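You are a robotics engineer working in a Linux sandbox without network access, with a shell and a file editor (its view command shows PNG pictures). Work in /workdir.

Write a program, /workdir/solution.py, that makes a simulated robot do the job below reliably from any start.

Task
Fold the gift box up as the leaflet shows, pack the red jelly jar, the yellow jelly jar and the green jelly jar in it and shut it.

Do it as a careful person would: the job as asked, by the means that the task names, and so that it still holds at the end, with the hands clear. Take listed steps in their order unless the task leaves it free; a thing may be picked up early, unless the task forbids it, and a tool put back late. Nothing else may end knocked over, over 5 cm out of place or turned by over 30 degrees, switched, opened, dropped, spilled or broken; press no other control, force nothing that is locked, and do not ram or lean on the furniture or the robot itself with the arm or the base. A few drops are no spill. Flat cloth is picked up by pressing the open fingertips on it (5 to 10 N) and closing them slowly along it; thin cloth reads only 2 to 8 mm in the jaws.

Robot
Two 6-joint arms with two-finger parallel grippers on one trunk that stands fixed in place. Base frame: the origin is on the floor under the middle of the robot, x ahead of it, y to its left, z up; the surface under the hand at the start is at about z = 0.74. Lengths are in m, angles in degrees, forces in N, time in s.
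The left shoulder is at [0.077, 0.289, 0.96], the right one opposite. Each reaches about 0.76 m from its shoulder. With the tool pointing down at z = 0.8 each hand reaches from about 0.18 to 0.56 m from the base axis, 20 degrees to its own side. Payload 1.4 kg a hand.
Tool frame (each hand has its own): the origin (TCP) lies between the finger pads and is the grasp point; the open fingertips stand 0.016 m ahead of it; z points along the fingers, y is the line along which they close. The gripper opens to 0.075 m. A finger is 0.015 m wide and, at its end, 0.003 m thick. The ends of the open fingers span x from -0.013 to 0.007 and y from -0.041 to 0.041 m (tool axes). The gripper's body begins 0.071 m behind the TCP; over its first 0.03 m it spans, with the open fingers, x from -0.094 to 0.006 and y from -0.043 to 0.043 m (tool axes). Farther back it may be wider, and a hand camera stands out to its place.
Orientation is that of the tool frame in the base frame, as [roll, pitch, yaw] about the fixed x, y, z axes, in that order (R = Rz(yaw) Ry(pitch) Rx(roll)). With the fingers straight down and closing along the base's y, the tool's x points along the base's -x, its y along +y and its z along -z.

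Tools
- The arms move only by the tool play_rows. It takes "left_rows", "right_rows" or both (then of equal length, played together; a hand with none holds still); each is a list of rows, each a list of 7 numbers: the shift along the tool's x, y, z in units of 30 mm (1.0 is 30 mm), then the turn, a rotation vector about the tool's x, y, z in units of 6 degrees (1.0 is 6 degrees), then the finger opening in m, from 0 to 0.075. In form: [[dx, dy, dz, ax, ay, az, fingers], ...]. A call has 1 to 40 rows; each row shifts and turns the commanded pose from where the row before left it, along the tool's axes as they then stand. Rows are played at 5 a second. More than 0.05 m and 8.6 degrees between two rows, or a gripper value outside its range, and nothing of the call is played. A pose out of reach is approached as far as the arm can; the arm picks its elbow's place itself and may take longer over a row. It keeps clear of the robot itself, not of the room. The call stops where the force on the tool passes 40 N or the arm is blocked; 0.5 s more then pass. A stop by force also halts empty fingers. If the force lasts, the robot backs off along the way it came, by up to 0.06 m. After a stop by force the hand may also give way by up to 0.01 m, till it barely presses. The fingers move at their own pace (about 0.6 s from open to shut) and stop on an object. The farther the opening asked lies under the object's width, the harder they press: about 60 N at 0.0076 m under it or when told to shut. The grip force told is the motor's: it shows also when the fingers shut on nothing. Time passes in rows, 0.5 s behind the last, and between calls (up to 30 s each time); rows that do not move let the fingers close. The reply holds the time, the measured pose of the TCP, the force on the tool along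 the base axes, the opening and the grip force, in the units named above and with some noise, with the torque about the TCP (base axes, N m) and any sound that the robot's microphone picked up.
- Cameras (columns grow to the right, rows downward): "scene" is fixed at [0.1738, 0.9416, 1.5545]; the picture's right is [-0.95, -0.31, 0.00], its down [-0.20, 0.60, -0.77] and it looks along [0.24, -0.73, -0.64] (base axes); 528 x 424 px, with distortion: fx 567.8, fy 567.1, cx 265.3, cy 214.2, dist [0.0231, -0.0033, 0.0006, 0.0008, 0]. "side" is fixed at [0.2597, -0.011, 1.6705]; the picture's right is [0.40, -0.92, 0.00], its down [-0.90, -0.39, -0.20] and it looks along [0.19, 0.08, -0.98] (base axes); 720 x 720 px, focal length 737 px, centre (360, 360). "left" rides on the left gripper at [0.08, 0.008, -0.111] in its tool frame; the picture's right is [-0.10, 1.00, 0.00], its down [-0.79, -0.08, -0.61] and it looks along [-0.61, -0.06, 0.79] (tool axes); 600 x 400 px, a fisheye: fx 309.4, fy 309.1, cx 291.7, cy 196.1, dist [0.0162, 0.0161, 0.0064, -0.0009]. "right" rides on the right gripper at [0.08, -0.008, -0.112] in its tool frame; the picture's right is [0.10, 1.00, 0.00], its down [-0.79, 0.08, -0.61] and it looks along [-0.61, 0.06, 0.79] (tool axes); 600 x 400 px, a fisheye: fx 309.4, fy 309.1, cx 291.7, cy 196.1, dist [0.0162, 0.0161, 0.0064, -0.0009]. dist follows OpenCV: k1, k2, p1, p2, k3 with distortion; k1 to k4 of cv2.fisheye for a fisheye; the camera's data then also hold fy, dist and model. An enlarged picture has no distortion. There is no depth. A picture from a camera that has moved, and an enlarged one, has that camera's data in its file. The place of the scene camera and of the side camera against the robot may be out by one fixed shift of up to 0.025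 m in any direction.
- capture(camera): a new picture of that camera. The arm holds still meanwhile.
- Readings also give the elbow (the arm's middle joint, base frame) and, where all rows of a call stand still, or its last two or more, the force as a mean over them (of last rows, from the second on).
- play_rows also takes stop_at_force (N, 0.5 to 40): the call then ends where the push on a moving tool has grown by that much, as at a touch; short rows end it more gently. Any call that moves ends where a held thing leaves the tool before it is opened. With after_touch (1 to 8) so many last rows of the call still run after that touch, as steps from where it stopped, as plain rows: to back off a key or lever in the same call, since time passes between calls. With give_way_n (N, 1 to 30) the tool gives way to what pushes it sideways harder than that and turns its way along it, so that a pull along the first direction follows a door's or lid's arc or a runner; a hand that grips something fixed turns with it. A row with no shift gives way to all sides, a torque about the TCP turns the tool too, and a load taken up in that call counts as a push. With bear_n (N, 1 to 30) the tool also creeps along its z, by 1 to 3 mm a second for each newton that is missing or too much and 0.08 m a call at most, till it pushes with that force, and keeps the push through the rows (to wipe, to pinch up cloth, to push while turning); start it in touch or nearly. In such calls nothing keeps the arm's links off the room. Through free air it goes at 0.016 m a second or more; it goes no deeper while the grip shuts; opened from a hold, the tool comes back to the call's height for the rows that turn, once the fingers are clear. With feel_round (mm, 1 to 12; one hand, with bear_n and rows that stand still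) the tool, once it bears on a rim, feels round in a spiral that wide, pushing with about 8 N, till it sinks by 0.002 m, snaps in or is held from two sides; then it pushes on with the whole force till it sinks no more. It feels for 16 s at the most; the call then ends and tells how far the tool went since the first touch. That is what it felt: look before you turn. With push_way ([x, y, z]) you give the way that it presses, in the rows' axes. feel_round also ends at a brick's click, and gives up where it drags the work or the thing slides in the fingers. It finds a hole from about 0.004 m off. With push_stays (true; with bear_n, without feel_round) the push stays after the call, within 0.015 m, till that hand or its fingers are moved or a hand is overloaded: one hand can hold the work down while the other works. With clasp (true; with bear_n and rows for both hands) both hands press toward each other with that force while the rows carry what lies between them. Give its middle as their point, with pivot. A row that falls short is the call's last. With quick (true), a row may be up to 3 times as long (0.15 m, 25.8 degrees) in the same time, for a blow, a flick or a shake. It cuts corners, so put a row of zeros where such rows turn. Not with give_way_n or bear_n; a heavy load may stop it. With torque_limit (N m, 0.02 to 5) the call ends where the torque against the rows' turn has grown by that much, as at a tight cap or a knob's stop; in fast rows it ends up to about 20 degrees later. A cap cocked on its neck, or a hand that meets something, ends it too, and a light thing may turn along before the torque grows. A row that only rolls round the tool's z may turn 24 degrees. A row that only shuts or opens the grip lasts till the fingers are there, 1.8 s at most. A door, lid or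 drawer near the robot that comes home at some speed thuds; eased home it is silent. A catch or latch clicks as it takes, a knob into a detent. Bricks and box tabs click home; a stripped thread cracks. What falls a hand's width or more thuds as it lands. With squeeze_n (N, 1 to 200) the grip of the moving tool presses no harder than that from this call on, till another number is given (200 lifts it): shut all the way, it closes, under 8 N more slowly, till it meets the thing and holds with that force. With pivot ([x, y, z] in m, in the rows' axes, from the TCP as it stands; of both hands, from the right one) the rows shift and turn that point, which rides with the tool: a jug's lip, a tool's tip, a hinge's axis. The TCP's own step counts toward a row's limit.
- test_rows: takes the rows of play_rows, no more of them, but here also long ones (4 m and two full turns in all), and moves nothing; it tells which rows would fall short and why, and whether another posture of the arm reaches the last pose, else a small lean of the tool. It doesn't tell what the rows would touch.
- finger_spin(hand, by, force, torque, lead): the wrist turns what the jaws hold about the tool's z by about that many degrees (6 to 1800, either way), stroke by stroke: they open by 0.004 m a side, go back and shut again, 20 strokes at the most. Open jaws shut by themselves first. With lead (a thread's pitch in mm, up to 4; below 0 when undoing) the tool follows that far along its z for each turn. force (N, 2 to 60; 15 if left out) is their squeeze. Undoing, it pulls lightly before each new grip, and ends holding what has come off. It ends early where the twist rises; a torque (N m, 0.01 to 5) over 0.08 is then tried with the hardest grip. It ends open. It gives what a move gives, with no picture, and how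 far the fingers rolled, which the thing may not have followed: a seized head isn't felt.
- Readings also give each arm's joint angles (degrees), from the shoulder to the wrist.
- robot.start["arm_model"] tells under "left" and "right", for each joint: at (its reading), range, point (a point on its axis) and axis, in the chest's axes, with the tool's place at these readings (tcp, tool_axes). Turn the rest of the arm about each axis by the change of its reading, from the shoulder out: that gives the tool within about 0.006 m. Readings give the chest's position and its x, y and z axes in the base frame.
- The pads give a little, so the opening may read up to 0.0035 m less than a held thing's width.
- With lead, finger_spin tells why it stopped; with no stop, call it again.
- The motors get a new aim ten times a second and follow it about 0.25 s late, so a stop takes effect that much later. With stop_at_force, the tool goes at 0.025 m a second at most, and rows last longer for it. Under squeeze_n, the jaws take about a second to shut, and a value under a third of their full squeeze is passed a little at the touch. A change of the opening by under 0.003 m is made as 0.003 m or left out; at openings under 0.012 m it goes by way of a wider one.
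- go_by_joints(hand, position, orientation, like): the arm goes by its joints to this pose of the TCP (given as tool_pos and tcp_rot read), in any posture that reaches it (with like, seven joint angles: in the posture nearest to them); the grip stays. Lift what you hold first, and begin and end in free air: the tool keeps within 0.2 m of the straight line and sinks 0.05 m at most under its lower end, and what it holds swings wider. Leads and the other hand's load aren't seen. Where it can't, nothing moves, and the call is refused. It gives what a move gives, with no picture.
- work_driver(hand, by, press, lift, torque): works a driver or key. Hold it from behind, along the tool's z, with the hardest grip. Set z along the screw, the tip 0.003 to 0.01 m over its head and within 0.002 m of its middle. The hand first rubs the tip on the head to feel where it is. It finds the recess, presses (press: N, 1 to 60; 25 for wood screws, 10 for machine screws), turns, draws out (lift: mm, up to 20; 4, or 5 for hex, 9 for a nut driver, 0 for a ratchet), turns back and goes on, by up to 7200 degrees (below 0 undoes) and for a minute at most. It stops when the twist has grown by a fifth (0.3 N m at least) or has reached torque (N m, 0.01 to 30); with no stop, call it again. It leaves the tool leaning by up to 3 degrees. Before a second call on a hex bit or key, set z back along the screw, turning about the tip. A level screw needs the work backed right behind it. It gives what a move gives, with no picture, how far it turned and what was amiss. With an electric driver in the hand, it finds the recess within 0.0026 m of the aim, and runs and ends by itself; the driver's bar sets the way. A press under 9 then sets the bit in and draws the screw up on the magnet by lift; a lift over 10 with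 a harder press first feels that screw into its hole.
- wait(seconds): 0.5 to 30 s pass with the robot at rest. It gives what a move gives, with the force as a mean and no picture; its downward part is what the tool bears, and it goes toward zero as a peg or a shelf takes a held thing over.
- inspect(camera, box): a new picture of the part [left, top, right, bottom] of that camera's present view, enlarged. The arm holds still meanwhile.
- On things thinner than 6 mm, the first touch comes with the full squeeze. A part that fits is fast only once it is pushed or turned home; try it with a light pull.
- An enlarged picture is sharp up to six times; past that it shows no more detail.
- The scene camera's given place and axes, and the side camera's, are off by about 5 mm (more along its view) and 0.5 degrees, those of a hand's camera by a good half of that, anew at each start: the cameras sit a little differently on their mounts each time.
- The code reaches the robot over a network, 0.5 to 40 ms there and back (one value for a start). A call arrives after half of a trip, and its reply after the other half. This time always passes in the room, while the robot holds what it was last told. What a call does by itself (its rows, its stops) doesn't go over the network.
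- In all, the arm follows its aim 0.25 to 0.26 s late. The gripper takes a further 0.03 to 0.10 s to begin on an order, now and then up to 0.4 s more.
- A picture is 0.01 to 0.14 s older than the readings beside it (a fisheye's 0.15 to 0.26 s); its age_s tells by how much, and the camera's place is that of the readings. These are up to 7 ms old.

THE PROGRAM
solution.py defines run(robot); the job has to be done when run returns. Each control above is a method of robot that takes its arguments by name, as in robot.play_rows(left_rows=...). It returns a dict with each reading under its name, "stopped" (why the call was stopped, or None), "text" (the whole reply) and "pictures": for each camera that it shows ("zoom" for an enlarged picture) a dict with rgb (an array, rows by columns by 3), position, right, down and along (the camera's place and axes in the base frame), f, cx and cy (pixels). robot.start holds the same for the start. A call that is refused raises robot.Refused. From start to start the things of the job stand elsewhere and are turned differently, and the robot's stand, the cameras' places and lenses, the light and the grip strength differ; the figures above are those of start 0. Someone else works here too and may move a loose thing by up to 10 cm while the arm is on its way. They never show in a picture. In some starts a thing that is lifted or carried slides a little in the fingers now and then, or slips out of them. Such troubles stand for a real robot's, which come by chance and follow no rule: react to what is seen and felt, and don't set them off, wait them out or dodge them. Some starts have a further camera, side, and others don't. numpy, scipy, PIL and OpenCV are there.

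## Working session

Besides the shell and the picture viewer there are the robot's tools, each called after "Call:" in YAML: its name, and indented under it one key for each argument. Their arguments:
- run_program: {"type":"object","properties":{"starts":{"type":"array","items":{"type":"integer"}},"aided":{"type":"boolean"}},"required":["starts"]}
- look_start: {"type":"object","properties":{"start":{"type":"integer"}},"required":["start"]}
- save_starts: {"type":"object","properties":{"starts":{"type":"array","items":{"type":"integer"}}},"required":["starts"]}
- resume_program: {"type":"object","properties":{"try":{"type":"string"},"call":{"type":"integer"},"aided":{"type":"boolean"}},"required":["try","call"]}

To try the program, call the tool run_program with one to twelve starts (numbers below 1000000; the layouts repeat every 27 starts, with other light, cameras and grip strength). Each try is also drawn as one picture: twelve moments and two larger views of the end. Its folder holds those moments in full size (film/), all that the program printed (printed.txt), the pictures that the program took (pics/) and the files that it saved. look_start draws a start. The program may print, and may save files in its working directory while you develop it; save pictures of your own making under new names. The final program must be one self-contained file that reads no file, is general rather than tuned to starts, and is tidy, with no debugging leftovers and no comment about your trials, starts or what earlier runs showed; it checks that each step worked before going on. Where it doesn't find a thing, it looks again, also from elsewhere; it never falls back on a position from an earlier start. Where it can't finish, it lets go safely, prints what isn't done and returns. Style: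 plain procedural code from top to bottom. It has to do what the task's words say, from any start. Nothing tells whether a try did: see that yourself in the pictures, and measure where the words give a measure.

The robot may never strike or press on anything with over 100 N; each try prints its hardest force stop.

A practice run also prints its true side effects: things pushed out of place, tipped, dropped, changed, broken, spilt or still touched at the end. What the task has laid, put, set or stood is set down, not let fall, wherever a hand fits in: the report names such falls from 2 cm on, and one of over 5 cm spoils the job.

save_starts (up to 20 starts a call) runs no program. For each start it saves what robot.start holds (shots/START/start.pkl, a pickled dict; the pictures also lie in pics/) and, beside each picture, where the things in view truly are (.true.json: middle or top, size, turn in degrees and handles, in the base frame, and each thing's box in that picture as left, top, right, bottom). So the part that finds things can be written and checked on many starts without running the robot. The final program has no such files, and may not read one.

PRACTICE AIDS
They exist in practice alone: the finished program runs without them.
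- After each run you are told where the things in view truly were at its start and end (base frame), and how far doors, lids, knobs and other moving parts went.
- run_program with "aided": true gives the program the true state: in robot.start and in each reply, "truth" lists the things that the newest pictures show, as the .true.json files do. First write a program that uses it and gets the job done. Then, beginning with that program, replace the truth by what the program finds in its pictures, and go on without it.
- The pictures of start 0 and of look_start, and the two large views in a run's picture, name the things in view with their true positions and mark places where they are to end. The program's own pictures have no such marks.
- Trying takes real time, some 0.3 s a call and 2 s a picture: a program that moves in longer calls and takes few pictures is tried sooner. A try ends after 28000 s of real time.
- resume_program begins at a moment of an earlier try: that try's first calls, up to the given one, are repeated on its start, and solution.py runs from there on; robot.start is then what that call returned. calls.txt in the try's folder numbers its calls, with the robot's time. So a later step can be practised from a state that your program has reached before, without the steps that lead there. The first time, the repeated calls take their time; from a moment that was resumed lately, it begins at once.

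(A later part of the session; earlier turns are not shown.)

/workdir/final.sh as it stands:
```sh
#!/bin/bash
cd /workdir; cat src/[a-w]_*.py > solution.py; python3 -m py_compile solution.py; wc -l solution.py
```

Call:
resume_program:
  try: "133_start558"
  call: 494
  aided: true

```text
start 558: the program ran to its end; ended at 1397 s after 233 calls; force stops 1, the hardest at 40 N; side effects: none; picture: runs/134_start558/film.png
truly, at the start (base frame, m): gift box middle [0.446, 0.103, 0.741], turned -112.0 degrees; red jelly jar middle [0.353, -0.189, 0.761], turned 41.0 degrees; gift box inside top [0.45, 0.102, 0.742], turned -112.0 degrees; yellow jelly jar middle [0.648, -0.108, 0.761], turned -123.0 degrees; green jelly jar middle [0.451, -0.12, 0.761], turned 62.0 degrees; gift box front wall middle [0.372, 0.133, 0.741], turned to -0.0 degrees (shut 90.0, open 0.0); gift box left front ear middle [0.415, 0.235, 0.741], turned to -0.0 degrees (shut 90.0, open 0.0); gift box right inner wall middle [0.378, -0.065, 0.741], turned to -0.0 degrees (shut 90.0, open 0.0); gift box right front ear middle [0.332, 0.03, 0.741], turned to -0.0 degrees (shut 90.0, open 0.0); gift box left outer wall middle [0.491, 0.214, 0.741], turned to 0.0 degrees (shut 90.0, open 0.0); gift box right wall top middle [0.389, -0.037, 0.741], turned to -0.0 degrees (shut 90.0, open 0.0); gift box left wall top middle [0.503, 0.243, 0.741], turned to -0.0 degrees (shut 90.0, open 0.0); gift box right outer wall middle [0.401, -0.008, 0.741], turned to 0.0 degrees (shut 90.0, open 0.0); gift box back wall middle [0.52, 0.073, 0.741], turned to 0.0 degrees (shut 90.0, open 0.0); gift box left inner wall middle [0.514, 0.272, 0.741], turned to -0.0 degrees (shut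 90.0, open 0.0); gift box left back ear middle [0.56, 0.176, 0.741], turned to -0.0 degrees (shut 90.0, open 0.0)
truly, at the end (base frame, m): gift box middle [0.403, 0.041, 0.741], turned -88.0 degrees; red jelly jar middle [0.396, 0.086, 0.763], turned 126.0 degrees; yellow jelly jar middle [0.399, 0.043, 0.763], turned -49.0 degrees; green jelly jar middle [0.398, -0.005, 0.763], turned 120.0 degrees; gift box left wall top middle [0.4, 0.13, 0.799], turned to 89.6 degrees (shut 90.0, open 0.0); gift box left front ear middle [0.371, 0.129, 0.769], turned to 89.4 degrees (shut 90.0, open 0.0); gift box left outer wall middle [0.4, 0.132, 0.77], turned to 89.5 degrees (shut 90.0, open 0.0); gift box left inner wall middle [0.4, 0.127, 0.771], turned to 89.6 degrees (shut 90.0, open 0.0); gift box left lid wing middle [0.4, 0.121, 0.776], turned to 98.4 degrees (shut 90.0, open 0.0); gift box left back ear middle [0.428, 0.131, 0.768], turned to 89.5 degrees (shut 90.0, open 0.0); gift box right wall top middle [0.405, -0.047, 0.799], turned to 88.5 degrees (shut 90.0, open 0.0); cross bar middle [0.458, 0.689, 0.748], turned 0.0 degrees; gift box right front ear middle [0.376, -0.048, 0.769], turned to 89.4 degrees (shut 90.0, open 0.0); gift box lid middle [0.402, 0.041, 0.797], turned to 91.1 degrees (shut 90.0, open 0.0); gift box front wall middle [0.351, 0.04, 0.77], turned to 89.1 degrees (shut 90.0, open 0.0); gift box tuck flap middle [0.353, 0.04, 0.769], turned to 88.5 degrees (shut 90.0, open 0.0)
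truly, parts that move: gift box front wall turns from 90 (shut) to 0 (open) degrees: -0 at the start, -0 to 147.6 on the way, 89.1 at the end; gift box left front ear turns from 90 (shut) to 0 (open) degrees: -0 at the start, -23.4 to 166.3 on the way, 89.4 at the end; gift box right inner wall turns from 90 (shut) to 0 (open) degrees: -0 at the start, -0.1 to 108.4 on the way, 90.8 at the end; gift box right front ear turns from 90 (shut) to 0 (open) degrees: -0 at the start, -23.4 to 166.7 on the way, 89.4 at the end; gift box left outer wall turns from 90 (shut) to 0 (open) degrees: 0 at the start, -0.2 to 89.9 on the way, 89.5 at the end; gift box right wall top turns from 90 (shut) to 0 (open) degrees: -0 at the start, -0 to 100.4 on the way, 88.5 at the end; gift box left wall top turns from 90 (shut) to 0 (open) degrees: -0 at the start, -0 to 102 on the way, 89.6 at the end; gift box right outer wall turns from 90 (shut) to 0 (open) degrees: 0 at the start, -0.4 to 90 on the way, 89.5 at the end
11 (right hand): the held thing left the tool; the commanded pose is now the measured one']
#55 shut_lid fr=88 bk=93 lid=89 | c [405.  39.] -88.8 | tuck=90 | err [-4.8 -0.7] -0.2 fr+5 bk-4 lid+4 frE-+4 sh 0.96 
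      @726 t1396
      @726 t1396
DONE
fr=88 bk=93 lid=89 tuck=44 frE+=89 bkE+=90 wing+=99 outer+=90 top+=88 inner+=91 frE-=89 bkE-=89 wing-=98 outer-=90 top-=90 inner-=90
cpu 13 real 301
```

```bash
cd /workdir && cut -c1-200 runs/134_start558/printed.txt | grep -v "^ *@"; grep -h "!" runs/133_start558/printed.txt | grep -v click | cut -c1-200
```

```text
resumed 133_start558_494 905.0_263.7_397.8_997.4_266.3_-397.3_994.6 905.0_263.6_397.8_997.7_266.4_-397.1_994.4
Trying again, as forced catch red.
   down red [ 1.3 -1.2 -3.7] [-1. -1.  0.]
#32 take_stock  | c [396.  36.] -89.6 |  | err [0. 0.] 0.1 wing++4 frE-+4 sh 1.00 
   down red [-4.9  2.8 -0.6] [ 1.  1. -1.]
#35 pack_jar  | c [396.  36.] -89.6 |  | err [0.6 0.4] 0.1 wing++4 frE-+4 sh 1.00 
   packed red [-48.  -2.  23.] {'red': array([-43.8,  -6.1,  23. ])}
Trying again, as forced catch yellow.
   down yellow [ 0.4 -2.3 -1.5] [-0. -1. -1.]
#37 take_stock  | c [396.  36.] -89.6 |  | err [-0.1 -0. ] 0.0 wing++4 frE-+4 sh 1.00 
   down yellow [-1.3  3.5  1.2] [-1. -1. -1.]
#39 jar yellow 0.03 seen [0.393 0.034 0.767] true [0.393 0.038 0.763] err [-0.2 -4.1] 0
#40 pack_jar  | c [396.  36.] -89.6 |  | err [-0.5  0.2] 0.0 wing++4 frE-+4 sh 1.00 
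   packed yellow [-2. -2. 23.] {'red': array([-44.,  -5.,  23.]), 'yellow': array([-2. , -2.5, 23. ])}
Trying again, as forced catch green.
   down green [ 4.7 -1.4 -1.9] [ 0.  1. -1.]
#42 take_stock  | c [396.  36.] -89.6 |  | err [-0.4 -0.2] -0.1 wing++4 frE-+4 sh 1.00 
Trying again, as the right hand missed the green jar.
#44 take_stock  | c [396.  36.] -89.6 |  | err [-0.1  0.1] -0.0 wing++4 frE-+4 sh 1.00 
#46 place_box  | c [395. 165.] -89.4 |  | err [-0.7 -0.3] 0.0 wing++4 frE-+4 sh 1.00 
   down green [ 3.9  3.9 -3.2] [ 0.  1. -0.]
#48 place_box  | c [399.  35.] -88.8 |  | err [-0.6 -0.2] -0.1 wing++4 frE-+4 sh 1.00 
   down green [-3.5  4.8  2.6] [-1. -1. -1.]
#51 pack_jar  | c [399.  35.] -88.8 |  | err [-0.1  0.2] 0.0 wing++4 frE-+4 sh 1.00 
   packed green [44. -2. 23.] {'red': array([-44.3,  -5.8,  23. ]), 'yellow': array([-2.2, -2.8, 23. ]), 'green': array([46.8, -5. , 23. ])}
#52 fold_wing wing+=99 | c [400.  34.] -88.4 |  | err [0.5 0.3] -0.1 frE-+4 sh 1.00 
#53 fold_wing wing-=99 | c [398.  35.] -88.9 |  | err [-0.5  1. ] -0.0 frE-+4 sh 0.99 
#54 bend_tuck lid=-15 tuck=44 | c [402.  37.] -89.0 |  | err [-0.9  1.1] -0.2 frE-+4 sh 0.99 
   ! 715 shut:1875/shut_lid:1713/guide_tuck:1705 ['stopped in row 11 (right hand): the held thing left the tool; the commanded pose is now the measured one']
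#55 shut_lid fr=88 bk=93 lid=89 | c [405.  39.] -88.8 | tuck=90 | err [-4.8 -0.7] -0.2 fr+5 bk-4 lid+4 frE-+4 sh 0.96 
DONE
fr=88 bk=93 lid=89 tuck=44 frE+=89 bkE+=90 wing+=99 outer+=90 top+=88 inner+=91 frE-=89 bkE-=89 wing-=98 outer-=90 top-=90 inner-=90
cpu 13 real 301
                                                                                                                                                                                                        
   ! 281 raise_walls:1818/raise_front:1230/get_under:1193 ['stopped in row 5 (right hand): the force on the tool passed its limit at 40 N (the readings are from after the stop); the commanded pose is 
```

```bash
cd /workdir && ./final.sh && cp solution.py old/solution_run135.py && cp -r src src_bak9 && diff old/solution_run132.py solution.py | head -50; awk 'length>125' solution.py | wc -l
```

```text
1890 solution.py
1451a1452
> GATE = (210, -25, 100)
1608,1609c1609,1610
<     """Carry a jar in over the box's right end, stand it there and see that it stands."""
<     R, gate = stance("right", 0, PACKING_LEAN, 0), on_box(210, -25, 100)
---
>     """Carry a jar in over the box's right end, lower it well clear of its neighbour and see that it stands."""
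>     R, gate = stance("right", 0, PACKING_LEAN, 0), on_box(*GATE)
1617c1618,1619
<     play({"right": [at_jar("right", p, R) for p in (gate, on_box(x + 60, -20, 100), on_box(x, -6, 95))]})
---
>     play({"right": [at_jar("right", p, R) for p in (gate, on_box(x + 60, -20, 100), on_box(x + 9, -6, 95))]})
>     play({"right": [at_jar("right", on_box(x + 9, -2, 50), R)]}, step=0.02, hold=1)
1727a1730,1737
> def put_back(hand, colour, R):
>     """Take a held jar back to where it came from, round the open lid."""
>     here, axes = where(hand, jar_point(R))
>     way = [np.r_[here[:2], STANDING + 0.08]] + ([on_box(*GATE)] if walls_up() else [])
>     play({hand: [at_jar(hand, place, axes) for place in way] + [at_jar(hand, S.jars[colour], R, 0.06)]})
>     set_jar_down(hand, colour, S.jars[colour], R)
> 
> 
1731,1734c1741
<         hand, colour, R = S.carried
<         here = np.r_[where(hand, jar_point(R))[0][:2], STANDING]
<         play({hand: [at_jar(hand, place, R, 0.08) for place in (here, S.jars[colour])]})
<         set_jar_down(hand, colour, S.jars[colour], R)
---
>         put_back(*S.carried)
0
```

Call:
run_program:
  starts: [810,812,813,815,816,818,819,821,822,824,825,828]

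```text
start 810: the program ran to its end; ended at 1124 s after 578 calls; force stops 1, the hardest at 40 N; side effects: none; picture: runs/135_start810/film.png
truly, at the start (base frame, m): gift box middle [0.392, 0.05, 0.741], turned 23.0 degrees; red jelly jar middle [0.422, -0.114, 0.761], turned 20.0 degrees; gift box inside top [0.391, 0.054, 0.742], turned 23.0 degrees; yellow jelly jar middle [0.355, -0.191, 0.761], turned -20.0 degrees; green jelly jar middle [0.452, -0.191, 0.761], turned -27.0 degrees; gift box left back ear middle [0.26, 0.078, 0.741], turned to -0.0 degrees (shut 90.0, open 0.0); gift box left outer wall middle [0.282, 0.003, 0.741], turned to 0.0 degrees (shut 90.0, open 0.0); gift box left front ear middle [0.322, -0.066, 0.741], turned to -0.0 degrees (shut 90.0, open 0.0); gift box left wall top middle [0.253, -0.01, 0.741], turned to -0.0 degrees (shut 90.0, open 0.0); gift box left inner wall middle [0.225, -0.022, 0.741], turned to -0.0 degrees (shut 90.0, open 0.0); gift box left lid wing middle [0.233, 0.156, 0.741], turned to -0.0 degrees (shut 90.0, open 0.0); gift box back wall middle [0.36, 0.124, 0.741], turned to 0.0 degrees (shut 90.0, open 0.0); gift box lid middle [0.329, 0.196, 0.741], turned to -0.0 degrees (shut 90.0, open 0.0); gift box front wall middle [0.424, -0.023, 0.741], turned to -0.0 degrees (shut 90.0, open 0.0); gift box tuck flap middle [0.299, 0.265, 0.741], turned to 0.0 degrees (shut 90.0, open 0.0); gift box right back ear middle [0.463, 0.166, 0.741], turned to -0.0 degrees (shut 90.0, open 0.0)
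truly, at the end (base frame, m): gift box middle [0.404, 0.041, 0.741], turned -88.0 degrees; red jelly jar middle [0.398, 0.085, 0.763], turned 53.0 degrees; gift box inside top [0.408, 0.041, 0.742], turned -88.0 degrees; yellow jelly jar middle [0.399, 0.039, 0.763], turned 48.0 degrees; green jelly jar middle [0.4, -0.002, 0.763], turned 49.0 degrees; gift box left wall top middle [0.401, 0.129, 0.799], turned to 89.4 degrees (shut 90.0, open 0.0); gift box left front ear middle [0.372, 0.128, 0.769], turned to 89.4 degrees (shut 90.0, open 0.0); gift box left outer wall middle [0.401, 0.132, 0.77], turned to 89.5 degrees (shut 90.0, open 0.0); gift box left inner wall middle [0.401, 0.127, 0.771], turned to 89.9 degrees (shut 90.0, open 0.0); gift box left lid wing middle [0.401, 0.12, 0.776], turned to 99.1 degrees (shut 90.0, open 0.0); gift box left back ear middle [0.429, 0.13, 0.768], turned to 89.5 degrees (shut 90.0, open 0.0); gift box right wall top middle [0.406, -0.048, 0.799], turned to 91.3 degrees (shut 90.0, open 0.0); gift box right front ear middle [0.377, -0.049, 0.769], turned to 89.5 degrees (shut 90.0, open 0.0); cross bar middle [0.358, 0.739, 0.748], turned 0.0 degrees; gift box lid middle [0.403, 0.041, 0.797], turned to 91.1 degrees (shut 90.0, open 0.0); gift box right outer wall middle [0.406, -0.05, 0.77], turned to 89.5 degrees (shut 90.0, open 0.0)
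truly, parts that move: gift box left back ear turns from 90 (shut) to 0 (open) degrees: -0 at the start, -20.7 to 170.8 on the way, 89.5 at the end; gift box left outer wall turns from 90 (shut) to 0 (open) degrees: 0 at the start, 0 to 90 on the way, 89.5 at the end; gift box left front ear turns from 90 (shut) to 0 (open) degrees: -0 at the start, -11.1 to 167.3 on the way, 89.4 at the end; gift box left wall top turns from 90 (shut) to 0 (open) degrees: -0 at the start, -0 to 99.4 on the way, 89.4 at the end; gift box left inner wall turns from 90 (shut) to 0 (open) degrees: -0 at the start, -0 to 106.8 on the way, 89.9 at the end; gift box left lid wing turns from 90 (shut) to 0 (open) degrees: -0 at the start, -0 to 172 on the way, 99.1 at the end; gift box back wall turns from 90 (shut) to 0 (open) degrees: 0 at the start, -0.2 to 149.6 on the way, 91.3 at the end; gift box lid turns from 90 (shut) to 0 (open) degrees: -0 at the start, -39.7 to 91.1 on the way, 91.1 at the end
Trying again, as a move was cut short (stopped in row 1 (left hand): the force on the tool passed its limit at 40 N (the readings are from after the stop); the commanded pose is now the measured one).
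The box is folded, packed and shut.

start 812: the program ran to its end; ended at 1073 s after 556 calls; force stops 0; side effects: none; picture: runs/135_start812/film.png
truly, at the start (base frame, m): gift box middle [0.489, 0.045, 0.741], turned 70.0 degrees; red jelly jar middle [0.46, -0.271, 0.761], turned -155.0 degrees; gift box inside top [0.485, 0.046, 0.742], turned 70.0 degrees; yellow jelly jar middle [0.662, -0.293, 0.761], turned 63.0 degrees; green jelly jar middle [0.675, -0.205, 0.761], turned 89.0 degrees; gift box left inner wall middle [0.426, -0.126, 0.741], turned to -0.0 degrees (shut 90.0, open 0.0); gift box left wall top middle [0.437, -0.098, 0.741], turned to -0.0 degrees (shut 90.0, open 0.0); gift box tuck flap middle [0.268, 0.125, 0.741], turned to 0.0 degrees (shut 90.0, open 0.0); gift box left lid wing middle [0.303, 0.002, 0.741], turned to -0.0 degrees (shut 90.0, open 0.0); gift box lid middle [0.339, 0.099, 0.741], turned to -0.0 degrees (shut 90.0, open 0.0); gift box left outer wall middle [0.448, -0.068, 0.741], turned to 0.0 degrees (shut 90.0, open 0.0); gift box left back ear middle [0.377, -0.033, 0.741], turned to -0.0 degrees (shut 90.0, open 0.0); gift box back wall middle [0.413, 0.072, 0.741], turned to -0.0 degrees (shut 90.0, open 0.0); gift box left front ear middle [0.524, -0.086, 0.741], turned to 0.0 degrees (shut 90.0, open 0.0); gift box right lid wing middle [0.374, 0.197, 0.741], turned to -0.0 degrees (shut 90.0, open 0.0); gift box right back ear middle [0.453, 0.175, 0.741], turned to -0.0 degrees (shut 90.0, open 0.0)
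truly, at the end (base frame, m): gift box middle [0.397, 0.035, 0.741], turned -89.0 degrees; gift box inside top [0.401, 0.035, 0.742], turned -89.0 degrees; yellow jelly jar middle [0.393, 0.034, 0.763], turned 153.0 degrees; green jelly jar middle [0.394, -0.011, 0.763], turned 172.0 degrees; gift box left wall top middle [0.395, 0.124, 0.799], turned to 88.4 degrees (shut 90.0, open 0.0); gift box left front ear middle [0.366, 0.123, 0.769], turned to 89.4 degrees (shut 90.0, open 0.0); gift box left outer wall middle [0.395, 0.126, 0.77], turned to 89.5 degrees (shut 90.0, open 0.0); gift box left inner wall middle [0.395, 0.121, 0.771], turned to 90.9 degrees (shut 90.0, open 0.0); gift box left lid wing middle [0.395, 0.115, 0.776], turned to 98.8 degrees (shut 90.0, open 0.0); gift box left back ear middle [0.423, 0.125, 0.768], turned to 89.5 degrees (shut 90.0, open 0.0); gift box right wall top middle [0.399, -0.053, 0.799], turned to 88.7 degrees (shut 90.0, open 0.0); gift box right front ear middle [0.37, -0.054, 0.769], turned to 89.4 degrees (shut 90.0, open 0.0); cross bar middle [0.458, 0.689, 0.748], turned 0.0 degrees; gift box right outer wall middle [0.399, -0.056, 0.77], turned to 89.5 degrees (shut 90.0, open 0.0); gift box right inner wall middle [0.399, -0.05, 0.771], turned to 90.6 degrees (shut 90.0, open 0.0); gift box lid middle [0.397, 0.035, 0.797], turned to 91.1 degrees (shut 90.0, open 0.0)
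truly, parts that move: gift box left inner wall turns from 90 (shut) to 0 (open) degrees: -0 at the start, -0 to 109.1 on the way, 90.9 at the end; gift box left wall top turns from 90 (shut) to 0 (open) degrees: -0 at the start, -0 to 100.2 on the way, 88.4 at the end; gift box tuck flap turns from 90 (shut) to 0 (open) degrees: 0 at the start, 0 to 114.1 on the way, 88.5 at the end; gift box left lid wing turns from 90 (shut) to 0 (open) degrees: -0 at the start, -0 to 172 on the way, 98.8 at the end; gift box lid turns from 90 (shut) to 0 (open) degrees: -0 at the start, -44.8 to 91.1 on the way, 91.1 at the end; gift box left outer wall turns from 90 (shut) to 0 (open) degrees: 0 at the start, -0.1 to 89.8 on the way, 89.5 at the end; gift box left back ear turns from 90 (shut) to 0 (open) degrees: -0 at the start, -17.1 to 165.6 on the way, 89.5 at the end; gift box back wall turns from 90 (shut) to 0 (open) degrees: -0 at the start, -0.2 to 148.3 on the way, 91.3 at the end
The box is folded, packed and shut.

start 813: the program ran to its end; ended at 1104 s after 565 calls; force stops 0; side effects: none; picture: runs/135_start813/film.png
truly, at the start (base frame, m): gift box middle [0.362, 0.104, 0.741], turned -14.0 degrees; red jelly jar middle [0.741, -0.065, 0.761], turned 86.0 degrees; gift box inside top [0.363, 0.108, 0.742], turned -14.0 degrees; yellow jelly jar middle [0.594, 0.031, 0.761], turned 106.0 degrees; green jelly jar middle [0.42, -0.099, 0.761], turned -164.0 degrees; gift box back wall middle [0.381, 0.182, 0.741], turned to 0.0 degrees (shut 90.0, open 0.0); gift box left back ear middle [0.274, 0.208, 0.741], turned to -0.0 degrees (shut 90.0, open 0.0); gift box lid middle [0.401, 0.258, 0.741], turned to -0.0 degrees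 (shut 90.0, open 0.0); gift box left lid wing middle [0.3, 0.285, 0.741], turned to -0.0 degrees (shut 90.0, open 0.0); gift box left outer wall middle [0.245, 0.134, 0.741], turned to 0.0 degrees (shut 90.0, open 0.0); gift box left wall top middle [0.215, 0.142, 0.741], turned to -0.0 degrees (shut 90.0, open 0.0); gift box tuck flap middle [0.42, 0.332, 0.741], turned to 0.0 degrees (shut 90.0, open 0.0); gift box right back ear middle [0.488, 0.153, 0.741], turned to -0.0 degrees (shut 90.0, open 0.0); gift box left inner wall middle [0.185, 0.149, 0.741], turned to -0.0 degrees (shut 90.0, open 0.0); gift box right lid wing middle [0.502, 0.234, 0.741], turned to -0.0 degrees (shut 90.0, open 0.0); gift box front wall middle [0.342, 0.027, 0.741], turned to -0.0 degrees (shut 90.0, open 0.0)
truly, at the end (base frame, m): gift box middle [0.406, 0.042, 0.741], turned -91.0 degrees; red jelly jar middle [0.406, 0.089, 0.763], turned 126.0 degrees; gift box inside top [0.41, 0.042, 0.742], turned -91.0 degrees; yellow jelly jar middle [0.404, 0.041, 0.763], turned 163.0 degrees; green jelly jar middle [0.403, -0.008, 0.763], turned -103.0 degrees; gift box left wall top middle [0.407, 0.131, 0.799], turned to 89.0 degrees (shut 90.0, open 0.0); gift box left front ear middle [0.378, 0.131, 0.769], turned to 89.4 degrees (shut 90.0, open 0.0); gift box left outer wall middle [0.407, 0.133, 0.77], turned to 89.5 degrees (shut 90.0, open 0.0); gift box left inner wall middle [0.407, 0.128, 0.771], turned to 90.3 degrees (shut 90.0, open 0.0); gift box left lid wing middle [0.407, 0.121, 0.776], turned to 99.1 degrees (shut 90.0, open 0.0); gift box left back ear middle [0.435, 0.13, 0.768], turned to 89.5 degrees (shut 90.0, open 0.0); gift box right wall top middle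 [0.405, -0.047, 0.799], turned to 88.9 degrees (shut 90.0, open 0.0); gift box right front ear middle [0.376, -0.047, 0.769], turned to 89.4 degrees (shut 90.0, open 0.0); gift box right outer wall middle [0.405, -0.049, 0.77], turned to 89.5 degrees (shut 90.0, open 0.0); gift box right inner wall middle [0.405, -0.044, 0.771], turned to 90.4 degrees (shut 90.0, open 0.0); gift box right lid wing middle [0.405, -0.037, 0.776], turned to 99.0 degrees (shut 90.0, open 0.0)
truly, parts that move: gift box back wall turns from 90 (shut) to 0 (open) degrees: 0 at the start, -0.3 to 147.4 on the way, 91.3 at the end; gift box left back ear turns from 90 (shut) to 0 (open) degrees: -0 at the start, -13.9 to 167.4 on the way, 89.5 at the end; gift box lid turns from 90 (shut) to 0 (open) degrees: -0 at the start, -42.3 to 91.1 on the way, 91.1 at the end; gift box left lid wing turns from 90 (shut) to 0 (open) degrees: -0 at the start, -0 to 172 on the way, 99.1 at the end; gift box left outer wall turns from 90 (shut) to 0 (open) degrees: 0 at the start, 0 to 89.9 on the way, 89.5 at the end; gift box left wall top turns from 90 (shut) to 0 (open) degrees: -0 at the start, -0 to 99.4 on the way, 89 at the end; gift box tuck flap turns from 90 (shut) to 0 (open) degrees: 0 at the start, 0 to 114.1 on the way, 88.5 at the end; gift box right back ear turns from 90 (shut) to 0 (open) degrees: -0 at the start, -13.9 to 167.6 on the way, 89.5 at the end
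The box is folded, packed and shut.

start 815: the program ran to its end; ended at 1092 s after 567 calls; force stops 0; side effects: none; picture: runs/135_start815/film.png
truly, at the start (base frame, m): gift box middle [0.433, 0.043, 0.741], turned -86.0 degrees; red jelly jar middle [0.265, -0.132, 0.761], turned -5.0 degrees; gift box inside top [0.437, 0.044, 0.742], turned -86.0 degrees; yellow jelly jar middle [0.517, -0.223, 0.761], turned -99.0 degrees; green jelly jar middle [0.581, -0.099, 0.761], turned 67.0 degrees; gift box front wall middle [0.353, 0.038, 0.741], turned to -0.0 degrees (shut 90.0, open 0.0); gift box left front ear middle [0.347, 0.148, 0.741], turned to -0.0 degrees (shut 90.0, open 0.0); gift box right front ear middle [0.362, -0.073, 0.741], turned to -0.0 degrees (shut 90.0, open 0.0); gift box left outer wall middle [0.424, 0.163, 0.741], turned to -0.0 degrees (shut 90.0, open 0.0); gift box left wall top middle [0.422, 0.194, 0.741], turned to 0.1 degrees (shut 90.0, open 0.0); gift box right outer wall middle [0.441, -0.076, 0.741], turned to 0.0 degrees (shut 90.0, open 0.0); gift box left inner wall middle [0.42, 0.225, 0.741], turned to 0.1 degrees (shut 90.0, open 0.0); gift box right wall top middle [0.443, -0.108, 0.741], turned to -0.0 degrees (shut 90.0, open 0.0); gift box back wall middle [0.512, 0.049, 0.741], turned to -0.0 degrees (shut 90.0, open 0.0); gift box right inner wall middle [0.445, -0.138, 0.741], turned to -0.0 degrees (shut 90.0, open 0.0); gift box left back ear middle [0.503, 0.159, 0.741], turned to 0.0 degrees (shut 90.0, open 0.0)
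truly, at the end (base frame, m): gift box middle [0.4, 0.035, 0.741], turned -90.0 degrees; red jelly jar middle [0.396, 0.081, 0.763], turned 31.0 degrees; gift box inside top [0.404, 0.035, 0.742], turned -90.0 degrees; yellow jelly jar middle [0.394, 0.037, 0.763], turned -18.0 degrees; green jelly jar middle [0.395, -0.01, 0.763], turned 136.0 degrees; gift box left wall top middle [0.4, 0.124, 0.799], turned to 88.9 degrees (shut 90.0, open 0.0); gift box left front ear middle [0.37, 0.123, 0.769], turned to 89.4 degrees (shut 90.0, open 0.0); gift box left outer wall middle [0.4, 0.126, 0.77], turned to 89.5 degrees (shut 90.0, open 0.0); gift box left inner wall middle [0.4, 0.121, 0.771], turned to 90.4 degrees (shut 90.0, open 0.0); gift box left lid wing middle [0.399, 0.114, 0.776], turned to 99.1 degrees (shut 90.0, open 0.0); gift box left back ear middle [0.428, 0.124, 0.768], turned to 89.5 degrees (shut 90.0, open 0.0); gift box right wall top middle [0.401, -0.054, 0.799], turned to 89.1 degrees (shut 90.0, open 0.0); gift box right front ear middle [0.372, -0.054, 0.769], turned to 89.5 degrees (shut 90.0, open 0.0); gift box right outer wall middle [0.401, -0.056, 0.77], turned to 89.5 degrees (shut 90.0, open 0.0); gift box lid middle [0.4, 0.035, 0.797], turned to 91.1 degrees (shut 90.0, open 0.0); gift box front wall middle [0.349, 0.035, 0.77], turned to 89.1 degrees (shut 90.0, open 0.0)
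truly, parts that move: gift box front wall turns from 90 (shut) to 0 (open) degrees: -0 at the start, -0 to 147.2 on the way, 89.1 at the end; gift box left front ear turns from 90 (shut) to 0 (open) degrees: -0 at the start, -22.2 to 166.5 on the way, 89.4 at the end; gift box right front ear turns from 90 (shut) to 0 (open) degrees: -0 at the start, -22.2 to 166.9 on the way, 89.5 at the end; gift box left outer wall turns from 90 (shut) to 0 (open) degrees: -0 at the start, -0 to 90.4 on the way, 89.5 at the end; gift box left wall top turns from 90 (shut) to 0 (open) degrees: 0.1 at the start, 0 to 100.5 on the way, 88.9 at the end; gift box right outer wall turns from 90 (shut) to 0 (open) degrees: 0 at the start, 0 to 90.4 on the way, 89.5 at the end; gift box left inner wall turns from 90 (shut) to 0 (open) degrees: 0.1 at the start, 0 to 108.2 on the way, 90.4 at the end; gift box right wall top turns from 90 (shut) to 0 (open) degrees: -0 at the start, -0 to 100.1 on the way, 89.1 at the end
The box is folded, packed and shut.

start 816: the program ran to its end; ended at 1072 s after 561 calls; force stops 0; side effects: none; picture: runs/135_start816/film.png
truly, at the start (base frame, m): gift box middle [0.412, 0.061, 0.741], turned -83.0 degrees; red jelly jar middle [0.427, -0.188, 0.761], turned 118.0 degrees; gift box inside top [0.416, 0.061, 0.742], turned -83.0 degrees; yellow jelly jar middle [0.366, -0.116, 0.761], turned 71.0 degrees; green jelly jar middle [0.601, -0.216, 0.761], turned -92.0 degrees; gift box front wall middle [0.333, 0.05, 0.741], turned to -0.0 degrees (shut 90.0, open 0.0); gift box left front ear middle [0.32, 0.16, 0.741], turned to -0.0 degrees (shut 90.0, open 0.0); gift box left outer wall middle [0.397, 0.18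, 0.741], turned to 0.0 degrees (shut 90.0, open 0.0); gift box right front ear middle [0.349, -0.059, 0.741], turned to -0.0 degrees (shut 90.0, open 0.0); gift box left wall top middle [0.393, 0.211, 0.741], turned to -0.0 degrees (shut 90.0, open 0.0); gift box back wall middle [0.492, 0.071, 0.741], turned to 0.0 degrees (shut 90.0, open 0.0); gift box right outer wall middle [0.428, -0.058, 0.741], turned to 0.0 degrees (shut 90.0, open 0.0); gift box left inner wall middle [0.389, 0.241, 0.741], turned to -0.0 degrees (shut 90.0, open 0.0); gift box right inner wall middle [0.436, -0.12, 0.741], turned to -0.0 degrees (shut 90.0, open 0.0); gift box left back ear middle [0.475, 0.181, 0.741], turned to -0.0 degrees (shut 90.0, open 0.0); gift box right wall top middle [0.432, -0.089, 0.741], turned to -0.0 degrees (shut 90.0, open 0.0)
truly, at the end (base frame, m): gift box middle [0.392, 0.032, 0.741], turned -90.0 degrees; red jelly jar middle [0.388, 0.078, 0.763], turned -169.0 degrees; gift box inside top [0.396, 0.032, 0.742], turned -90.0 degrees; yellow jelly jar middle [0.388, 0.031, 0.763], turned 85.0 degrees; green jelly jar middle [0.389, -0.017, 0.763], turned -10.0 degrees; gift box left wall top middle [0.391, 0.121, 0.799], turned to 88.0 degrees (shut 90.0, open 0.0); gift box left front ear middle [0.362, 0.12, 0.769], turned to 89.4 degrees (shut 90.0, open 0.0); gift box left outer wall middle [0.391, 0.123, 0.77], turned to 89.5 degrees (shut 90.0, open 0.0); gift box left inner wall middle [0.391, 0.118, 0.771], turned to 91.3 degrees (shut 90.0, open 0.0); gift box left lid wing middle [0.391, 0.111, 0.776], turned to 99.0 degrees (shut 90.0, open 0.0); gift box left back ear middle [0.42, 0.121, 0.768], turned to 89.5 degrees (shut 90.0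, open 0.0); cross bar middle [0.458, 0.639, 0.748], turned 0.0 degrees; gift box right wall top middle [0.393, -0.057, 0.799], turned to 88.7 degrees (shut 90.0, open 0.0); gift box right front ear middle [0.363, -0.057, 0.769], turned to 89.4 degrees (shut 90.0, open 0.0); gift box right outer wall middle [0.393, -0.059, 0.77], turned to 89.5 degrees (shut 90.0, open 0.0); gift box right inner wall middle [0.393, -0.054, 0.771], turned to 90.6 degrees (shut 90.0, open 0.0)
truly, parts that move: gift box front wall turns from 90 (shut) to 0 (open) degrees: -0 at the start, -0 to 145.8 on the way, 89.1 at the end; gift box left front ear turns from 90 (shut) to 0 (open) degrees: -0 at the start, -17.9 to 166.6 on the way, 89.4 at the end; gift box left outer wall turns from 90 (shut) to 0 (open) degrees: 0 at the start, -0.1 to 90.3 on the way, 89.5 at the end; gift box right front ear turns from 90 (shut) to 0 (open) degrees: -0 at the start, -17.9 to 168.2 on the way, 89.4 at the end; gift box left wall top turns from 90 (shut) to 0 (open) degrees: -0 at the start, -0.1 to 99.3 on the way, 88 at the end; gift box back wall turns from 90 (shut) to 0 (open) degrees: 0 at the start, -0.3 to 149.6 on the way, 91.3 at the end; gift box right outer wall turns from 90 (shut) to 0 (open) degrees: 0 at the start, -0.1 to 90 on the way, 89.5 at the end; gift box left inner wall turns from 90 (shut) to 0 (open) degrees: -0 at the start, -0 to 108.7 on the way, 91.3 at the end
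The box is folded, packed and shut.

start 818: the program ran to its end; ended at 1162 s after 605 calls; force stops 0; side effects: none; picture: runs/135_start818/film.png
truly, at the start (base frame, m): gift box middle [0.453, 0.211, 0.741], turned -128.0 degrees; red jelly jar middle [0.635, -0.211, 0.761], turned 118.0 degrees; gift box inside top [0.456, 0.208, 0.742], turned -128.0 degrees; yellow jelly jar middle [0.415, -0.117, 0.761], turned -56.0 degrees; green jelly jar middle [0.49, -0.012, 0.761], turned 32.0 degrees; gift box right front ear middle [0.323, 0.171, 0.741], turned to -0.0 degrees (shut 90.0, open 0.0); gift box right outer wall middle [0.38, 0.116, 0.741], turned to 0.0 degrees (shut 90.0, open 0.0); gift box right wall top middle [0.361, 0.091, 0.741], turned to 0.0 degrees (shut 90.0, open 0.0); gift box front wall middle [0.39, 0.259, 0.741], turned to -0.0 degrees (shut 90.0, open 0.0); gift box right inner wall middle [0.342, 0.066, 0.741], turned to 0.0 degrees (shut 90.0, open 0.0); gift box right back ear middle [0.448, 0.075, 0.741], turned to 0.0 degrees (shut 90.0, open 0.0); gift box back wall middle [0.516, 0.162, 0.741], turned to 0.0 degrees (shut 90.0, open 0.0); gift box left front ear middle [0.458, 0.346, 0.741], turned to -0.0 degrees (shut 90.0, open 0.0); gift box right lid wing middle [0.516, 0.031, 0.741], turned to 0.8 degrees (shut 90.0, open 0.0); gift box left outer wall middle [0.526, 0.306, 0.741], turned to 0.0 degrees (shut 90.0, open 0.0); gift box lid middle [0.579, 0.114, 0.741], turned to 0.0 degrees (shut 90.0, open 0.0)
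truly, at the end (base frame, m): gift box middle [0.421, 0.036, 0.741], turned -89.0 degrees; red jelly jar middle [0.418, 0.081, 0.763], turned -144.0 degrees; gift box inside top [0.425, 0.036, 0.742], turned -89.0 degrees; yellow jelly jar middle [0.42, 0.038, 0.763], turned 7.0 degrees; green jelly jar middle [0.422, -0.013, 0.763], turned 73.0 degrees; gift box left wall top middle [0.42, 0.125, 0.799], turned to 88.3 degrees (shut 90.0, open 0.0); gift box left front ear middle [0.391, 0.124, 0.769], turned to 89.4 degrees (shut 90.0, open 0.0); gift box left outer wall middle [0.42, 0.127, 0.77], turned to 89.5 degrees (shut 90.0, open 0.0); gift box left inner wall middle [0.42, 0.122, 0.771], turned to 91.0 degrees (shut 90.0, open 0.0); gift box left lid wing middle [0.42, 0.115, 0.776], turned to 99.1 degrees (shut 90.0, open 0.0); gift box left back ear middle [0.448, 0.125, 0.768], turned to 89.5 degrees (shut 90.0, open 0.0); gift box right wall top middle [0.422, -0.053, 0.799], turned to 89.3 degrees (shut 90.0, open 0.0); gift box right front ear middle [0.393, -0.053, 0.769], turned to 89.4 degrees (shut 90.0, open 0.0); gift box right outer wall middle [0.422, -0.055, 0.77], turned to 89.5 degrees (shut 90.0, open 0.0); gift box lid middle [0.421, 0.036, 0.797], turned to 91.1 degrees (shut 90.0, open 0.0); gift box front wall middle [0.37, 0.035, 0.77], turned to 89.1 degrees (shut 90.0, open 0.0)
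truly, parts that move: gift box right front ear turns from 90 (shut) to 0 (open) degrees: -0 at the start, -14.8 to 166.5 on the way, 89.4 at the end; gift box right outer wall turns from 90 (shut) to 0 (open) degrees: 0 at the start, -1.5 to 90 on the way, 89.5 at the end; gift box right wall top turns from 90 (shut) to 0 (open) degrees: 0 at the start, 0 to 100.4 on the way, 89.3 at the end; gift box front wall turns from 90 (shut) to 0 (open) degrees: -0 at the start, -0 to 145.2 on the way, 89.1 at the end; gift box right inner wall turns from 90 (shut) to 0 (open) degrees: 0 at the start, 0 to 99.4 on the way, 89.9 at the end; gift box right back ear turns from 90 (shut) to 0 (open) degrees: 0 at the start, -19.4 to 157.1 on the way, 89.5 at the end; gift box back wall turns from 90 (shut) to 0 (open) degrees: 0 at the start, -0.1 to 149.2 on the way, 91.3 at the end; gift box left front ear turns from 90 (shut) to 0 (open) degrees: -0 at the start, -14.8 to 166.9 on the way, 89.4 at the end
The box is folded, packed and shut.

start 819: the program ran to its end; ended at 1098 s after 586 calls; force stops 0; side effects: none; picture: runs/135_start819/film.png
truly, at the start (base frame, m): gift box middle [0.379, 0.145, 0.741], turned -155.0 degrees; red jelly jar middle [0.3, -0.249, 0.761], turned 52.0 degrees; gift box inside top [0.38, 0.141, 0.742], turned -155.0 degrees; yellow jelly jar middle [0.554, -0.2, 0.761], turned 36.0 degrees; green jelly jar middle [0.393, -0.223, 0.761], turned 120.0 degrees; gift box right outer wall middle [0.27, 0.095, 0.741], turned to -0.0 degrees (shut 90.0, open 0.0); gift box right wall top middle [0.241, 0.081, 0.741], turned to -0.0 degrees (shut 90.0, open 0.0); gift box right front ear middle [0.245, 0.17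, 0.741], turned to -0.0 degrees (shut 90.0, open 0.0); gift box right lid wing middle [0.351, -0.044, 0.741], turned to -0.0 degrees (shut 90.0, open 0.0); gift box right back ear middle [0.311, 0.027, 0.741], turned to -0.0 degrees (shut 90.0, open 0.0); gift box front wall middle [0.345, 0.217, 0.741], turned to -0.0 degrees (shut 90.0, open 0.0); gift box right inner wall middle [0.213, 0.069, 0.741], turned to -0.0 degrees (shut 90.0, open 0.0); gift box back wall middle [0.412, 0.072, 0.741], turned to -0.0 degrees (shut 90.0, open 0.0); gift box lid middle [0.445, 0.001, 0.741], turned to -0.0 degrees (shut 90.0, open 0.0); gift box tuck flap middle [0.477, -0.068, 0.741], turned to 0.0 degrees (shut 90.0, open 0.0); gift box left outer wall middle [0.487, 0.195, 0.741], turned to 0.0 degrees (shut 90.0, open 0.0)
truly, at the end (base frame, m): gift box middle [0.396, 0.041, 0.741], turned -88.0 degrees; red jelly jar middle [0.395, 0.085, 0.763], turned 57.0 degrees; gift box inside top [0.4, 0.041, 0.742], turned -88.0 degrees; yellow jelly jar middle [0.394, 0.039, 0.763], turned 116.0 degrees; green jelly jar middle [0.397, -0.008, 0.763], turned -161.0 degrees; gift box left wall top middle [0.394, 0.129, 0.799], turned to 86.6 degrees (shut 90.0, open 0.0); gift box left front ear middle [0.365, 0.128, 0.769], turned to 89.5 degrees (shut 90.0, open 0.0); gift box left outer wall middle [0.394, 0.132, 0.77], turned to 89.5 degrees (shut 90.0, open 0.0); gift box left inner wall middle [0.394, 0.126, 0.771], turned to 92.7 degrees (shut 90.0, open 0.0); gift box left lid wing middle [0.394, 0.12, 0.776], turned to 99.0 degrees (shut 90.0, open 0.0); gift box left back ear middle [0.422, 0.13, 0.768], turned to 89.5 degrees (shut 90.0, open 0.0); cross bar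 middle [0.358, 0.689, 0.748], turned 0.0 degrees; gift box right wall top middle [0.399, -0.048, 0.799], turned to 89.1 degrees (shut 90.0, open 0.0); gift box right outer wall middle [0.399, -0.05, 0.77], turned to 89.5 degrees (shut 90.0, open 0.0); gift box lid middle [0.396, 0.041, 0.797], turned to 91.1 degrees (shut 90.0, open 0.0); gift box front wall middle [0.345, 0.039, 0.77], turned to 89.1 degrees (shut 90.0, open 0.0)
truly, parts that move: gift box right outer wall turns from 90 (shut) to 0 (open) degrees: -0 at the start, -1.4 to 89.8 on the way, 89.5 at the end; gift box right wall top turns from 90 (shut) to 0 (open) degrees: -0 at the start, -0 to 100.1 on the way, 89.1 at the end; gift box right front ear turns from 90 (shut) to 0 (open) degrees: -0 at the start, -14.6 to 167.2 on the way, 89.4 at the end; gift box right lid wing turns from 90 (shut) to 0 (open) degrees: -0 at the start, -0 to 172 on the way, 99.1 at the end; gift box right back ear turns from 90 (shut) to 0 (open) degrees: -0 at the start, -7.8 to 164.9 on the way, 89.5 at the end; gift box front wall turns from 90 (shut) to 0 (open) degrees: -0 at the start, -0 to 145.1 on the way, 89.1 at the end; gift box right inner wall turns from 90 (shut) to 0 (open) degrees: -0 at the start, -0.1 to 107.8 on the way, 90.2 at the end; gift box back wall turns from 90 (shut) to 0 (open) degrees: -0 at the start, -0.2 to 144.4 on the way, 91.3 at the end
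The box is folded, packed and shut.

start 821: the program ran to its end; ended at 1137 s after 595 calls; force stops 0; side effects: none; picture: runs/135_start821/film.png
truly, at the start (base frame, m): gift box middle [0.465, 0.181, 0.741], turned 164.0 degrees; red jelly jar middle [0.523, -0.084, 0.761], turned -83.0 degrees; gift box inside top [0.464, 0.177, 0.742], turned 164.0 degrees; yellow jelly jar middle [0.508, -0.155, 0.761], turned 30.0 degrees; green jelly jar middle [0.6, -0.157, 0.761], turned -72.0 degrees; gift box right back ear middle [0.337, 0.136, 0.741], turned to -0.0 degrees (shut 90.0, open 0.0); gift box right wall top middle [0.32, 0.222, 0.741], turned to -0.0 degrees (shut 90.0, open 0.0); gift box right inner wall middle [0.29, 0.231, 0.741], turned to -0.0 degrees (shut 90.0, open 0.0); gift box right outer wall middle [0.35, 0.214, 0.741], turned to 0.0 degrees (shut 90.0, open 0.0); gift box right lid wing middle [0.321, 0.056, 0.741], turned to -0.0 degrees (shut 90.0, open 0.0); gift box right front ear middle [0.38, 0.286, 0.741], turned to -0.0 degrees (shut 90.0, open 0.0); gift box back wall middle [0.443, 0.104, 0.741], turned to 0.0 degrees (shut 90.0, open 0.0); gift box lid middle [0.421, 0.028, 0.741], turned to -0.0 degrees (shut 90.0, open 0.0); gift box front wall middle [0.487, 0.257, 0.741], turned to -0.0 degrees (shut 90.0, open 0.0); gift box tuck flap middle [0.401, -0.045, 0.741], turned to 0.0 degrees (shut 90.0, open 0.0); gift box left back ear middle [0.55, 0.075, 0.741], turned to -0.0 degrees (shut 90.0, open 0.0)
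truly, at the end (base frame, m): gift box middle [0.404, 0.034, 0.741], turned -88.0 degrees; red jelly jar middle [0.401, 0.08, 0.763], turned -61.0 degrees; gift box inside top [0.408, 0.035, 0.742], turned -88.0 degrees; yellow jelly jar middle [0.402, 0.034, 0.763], turned 89.0 degrees; green jelly jar middle [0.401, -0.016, 0.763], turned 6.0 degrees; gift box left wall top middle [0.401, 0.123, 0.799], turned to 89.2 degrees (shut 90.0, open 0.0); gift box left front ear middle [0.371, 0.122, 0.769], turned to 89.5 degrees (shut 90.0, open 0.0); gift box left outer wall middle [0.4, 0.125, 0.77], turned to 89.5 degrees (shut 90.0, open 0.0); gift box left inner wall middle [0.401, 0.12, 0.771], turned to 90.0 degrees (shut 90.0, open 0.0); gift box left lid wing middle [0.401, 0.113, 0.776], turned to 99.0 degrees (shut 90.0, open 0.0); gift box left back ear middle [0.429, 0.124, 0.768], turned to 89.5 degrees (shut 90.0, open 0.0); gift box right wall top middle [0.407, -0.054, 0.799], turned to 89.0 degrees (shut 90.0, open 0.0); gift box right outer wall middle [0.407, -0.057, 0.77], turned to 89.5 degrees (shut 90.0, open 0.0); gift box right inner wall middle [0.406, -0.051, 0.771], turned to 90.2 degrees (shut 90.0, open 0.0); gift box right lid wing middle [0.406, -0.045, 0.776], turned to 98.9 degrees (shut 90.0, open 0.0); gift box lid middle [0.403, 0.034, 0.797], turned to 91.1 degrees (shut 90.0, open 0.0)
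truly, parts that move: gift box right back ear turns from 90 (shut) to 0 (open) degrees: -0 at the start, -18.3 to 167.1 on the way, 89.5 at the end; gift box right wall top turns from 90 (shut) to 0 (open) degrees: -0 at the start, -0 to 100 on the way, 89 at the end; gift box right inner wall turns from 90 (shut) to 0 (open) degrees: -0 at the start, -0 to 107.6 on the way, 90.2 at the end; gift box right outer wall turns from 90 (shut) to 0 (open) degrees: 0 at the start, -0.1 to 90 on the way, 89.5 at the end; gift box right lid wing turns from 90 (shut) to 0 (open) degrees: -0 at the start, -0 to 172 on the way, 98.9 at the end; gift box right front ear turns from 90 (shut) to 0 (open) degrees: -0 at the start, -21.6 to 166.8 on the way, 89.4 at the end; gift box back wall turns from 90 (shut) to 0 (open) degrees: 0 at the start, -0.3 to 148.8 on the way, 91.3 at the end; gift box lid turns from 90 (shut) to 0 (open) degrees: -0 at the start, -39.5 to 91.1 on the way, 91.1 at the end
The box is folded, packed and shut.

start 822: the program ran to its end; ended at 1150 s after 603 calls; force stops 1, the hardest at 40 N; side effects: none; picture: runs/135_start822/film.png
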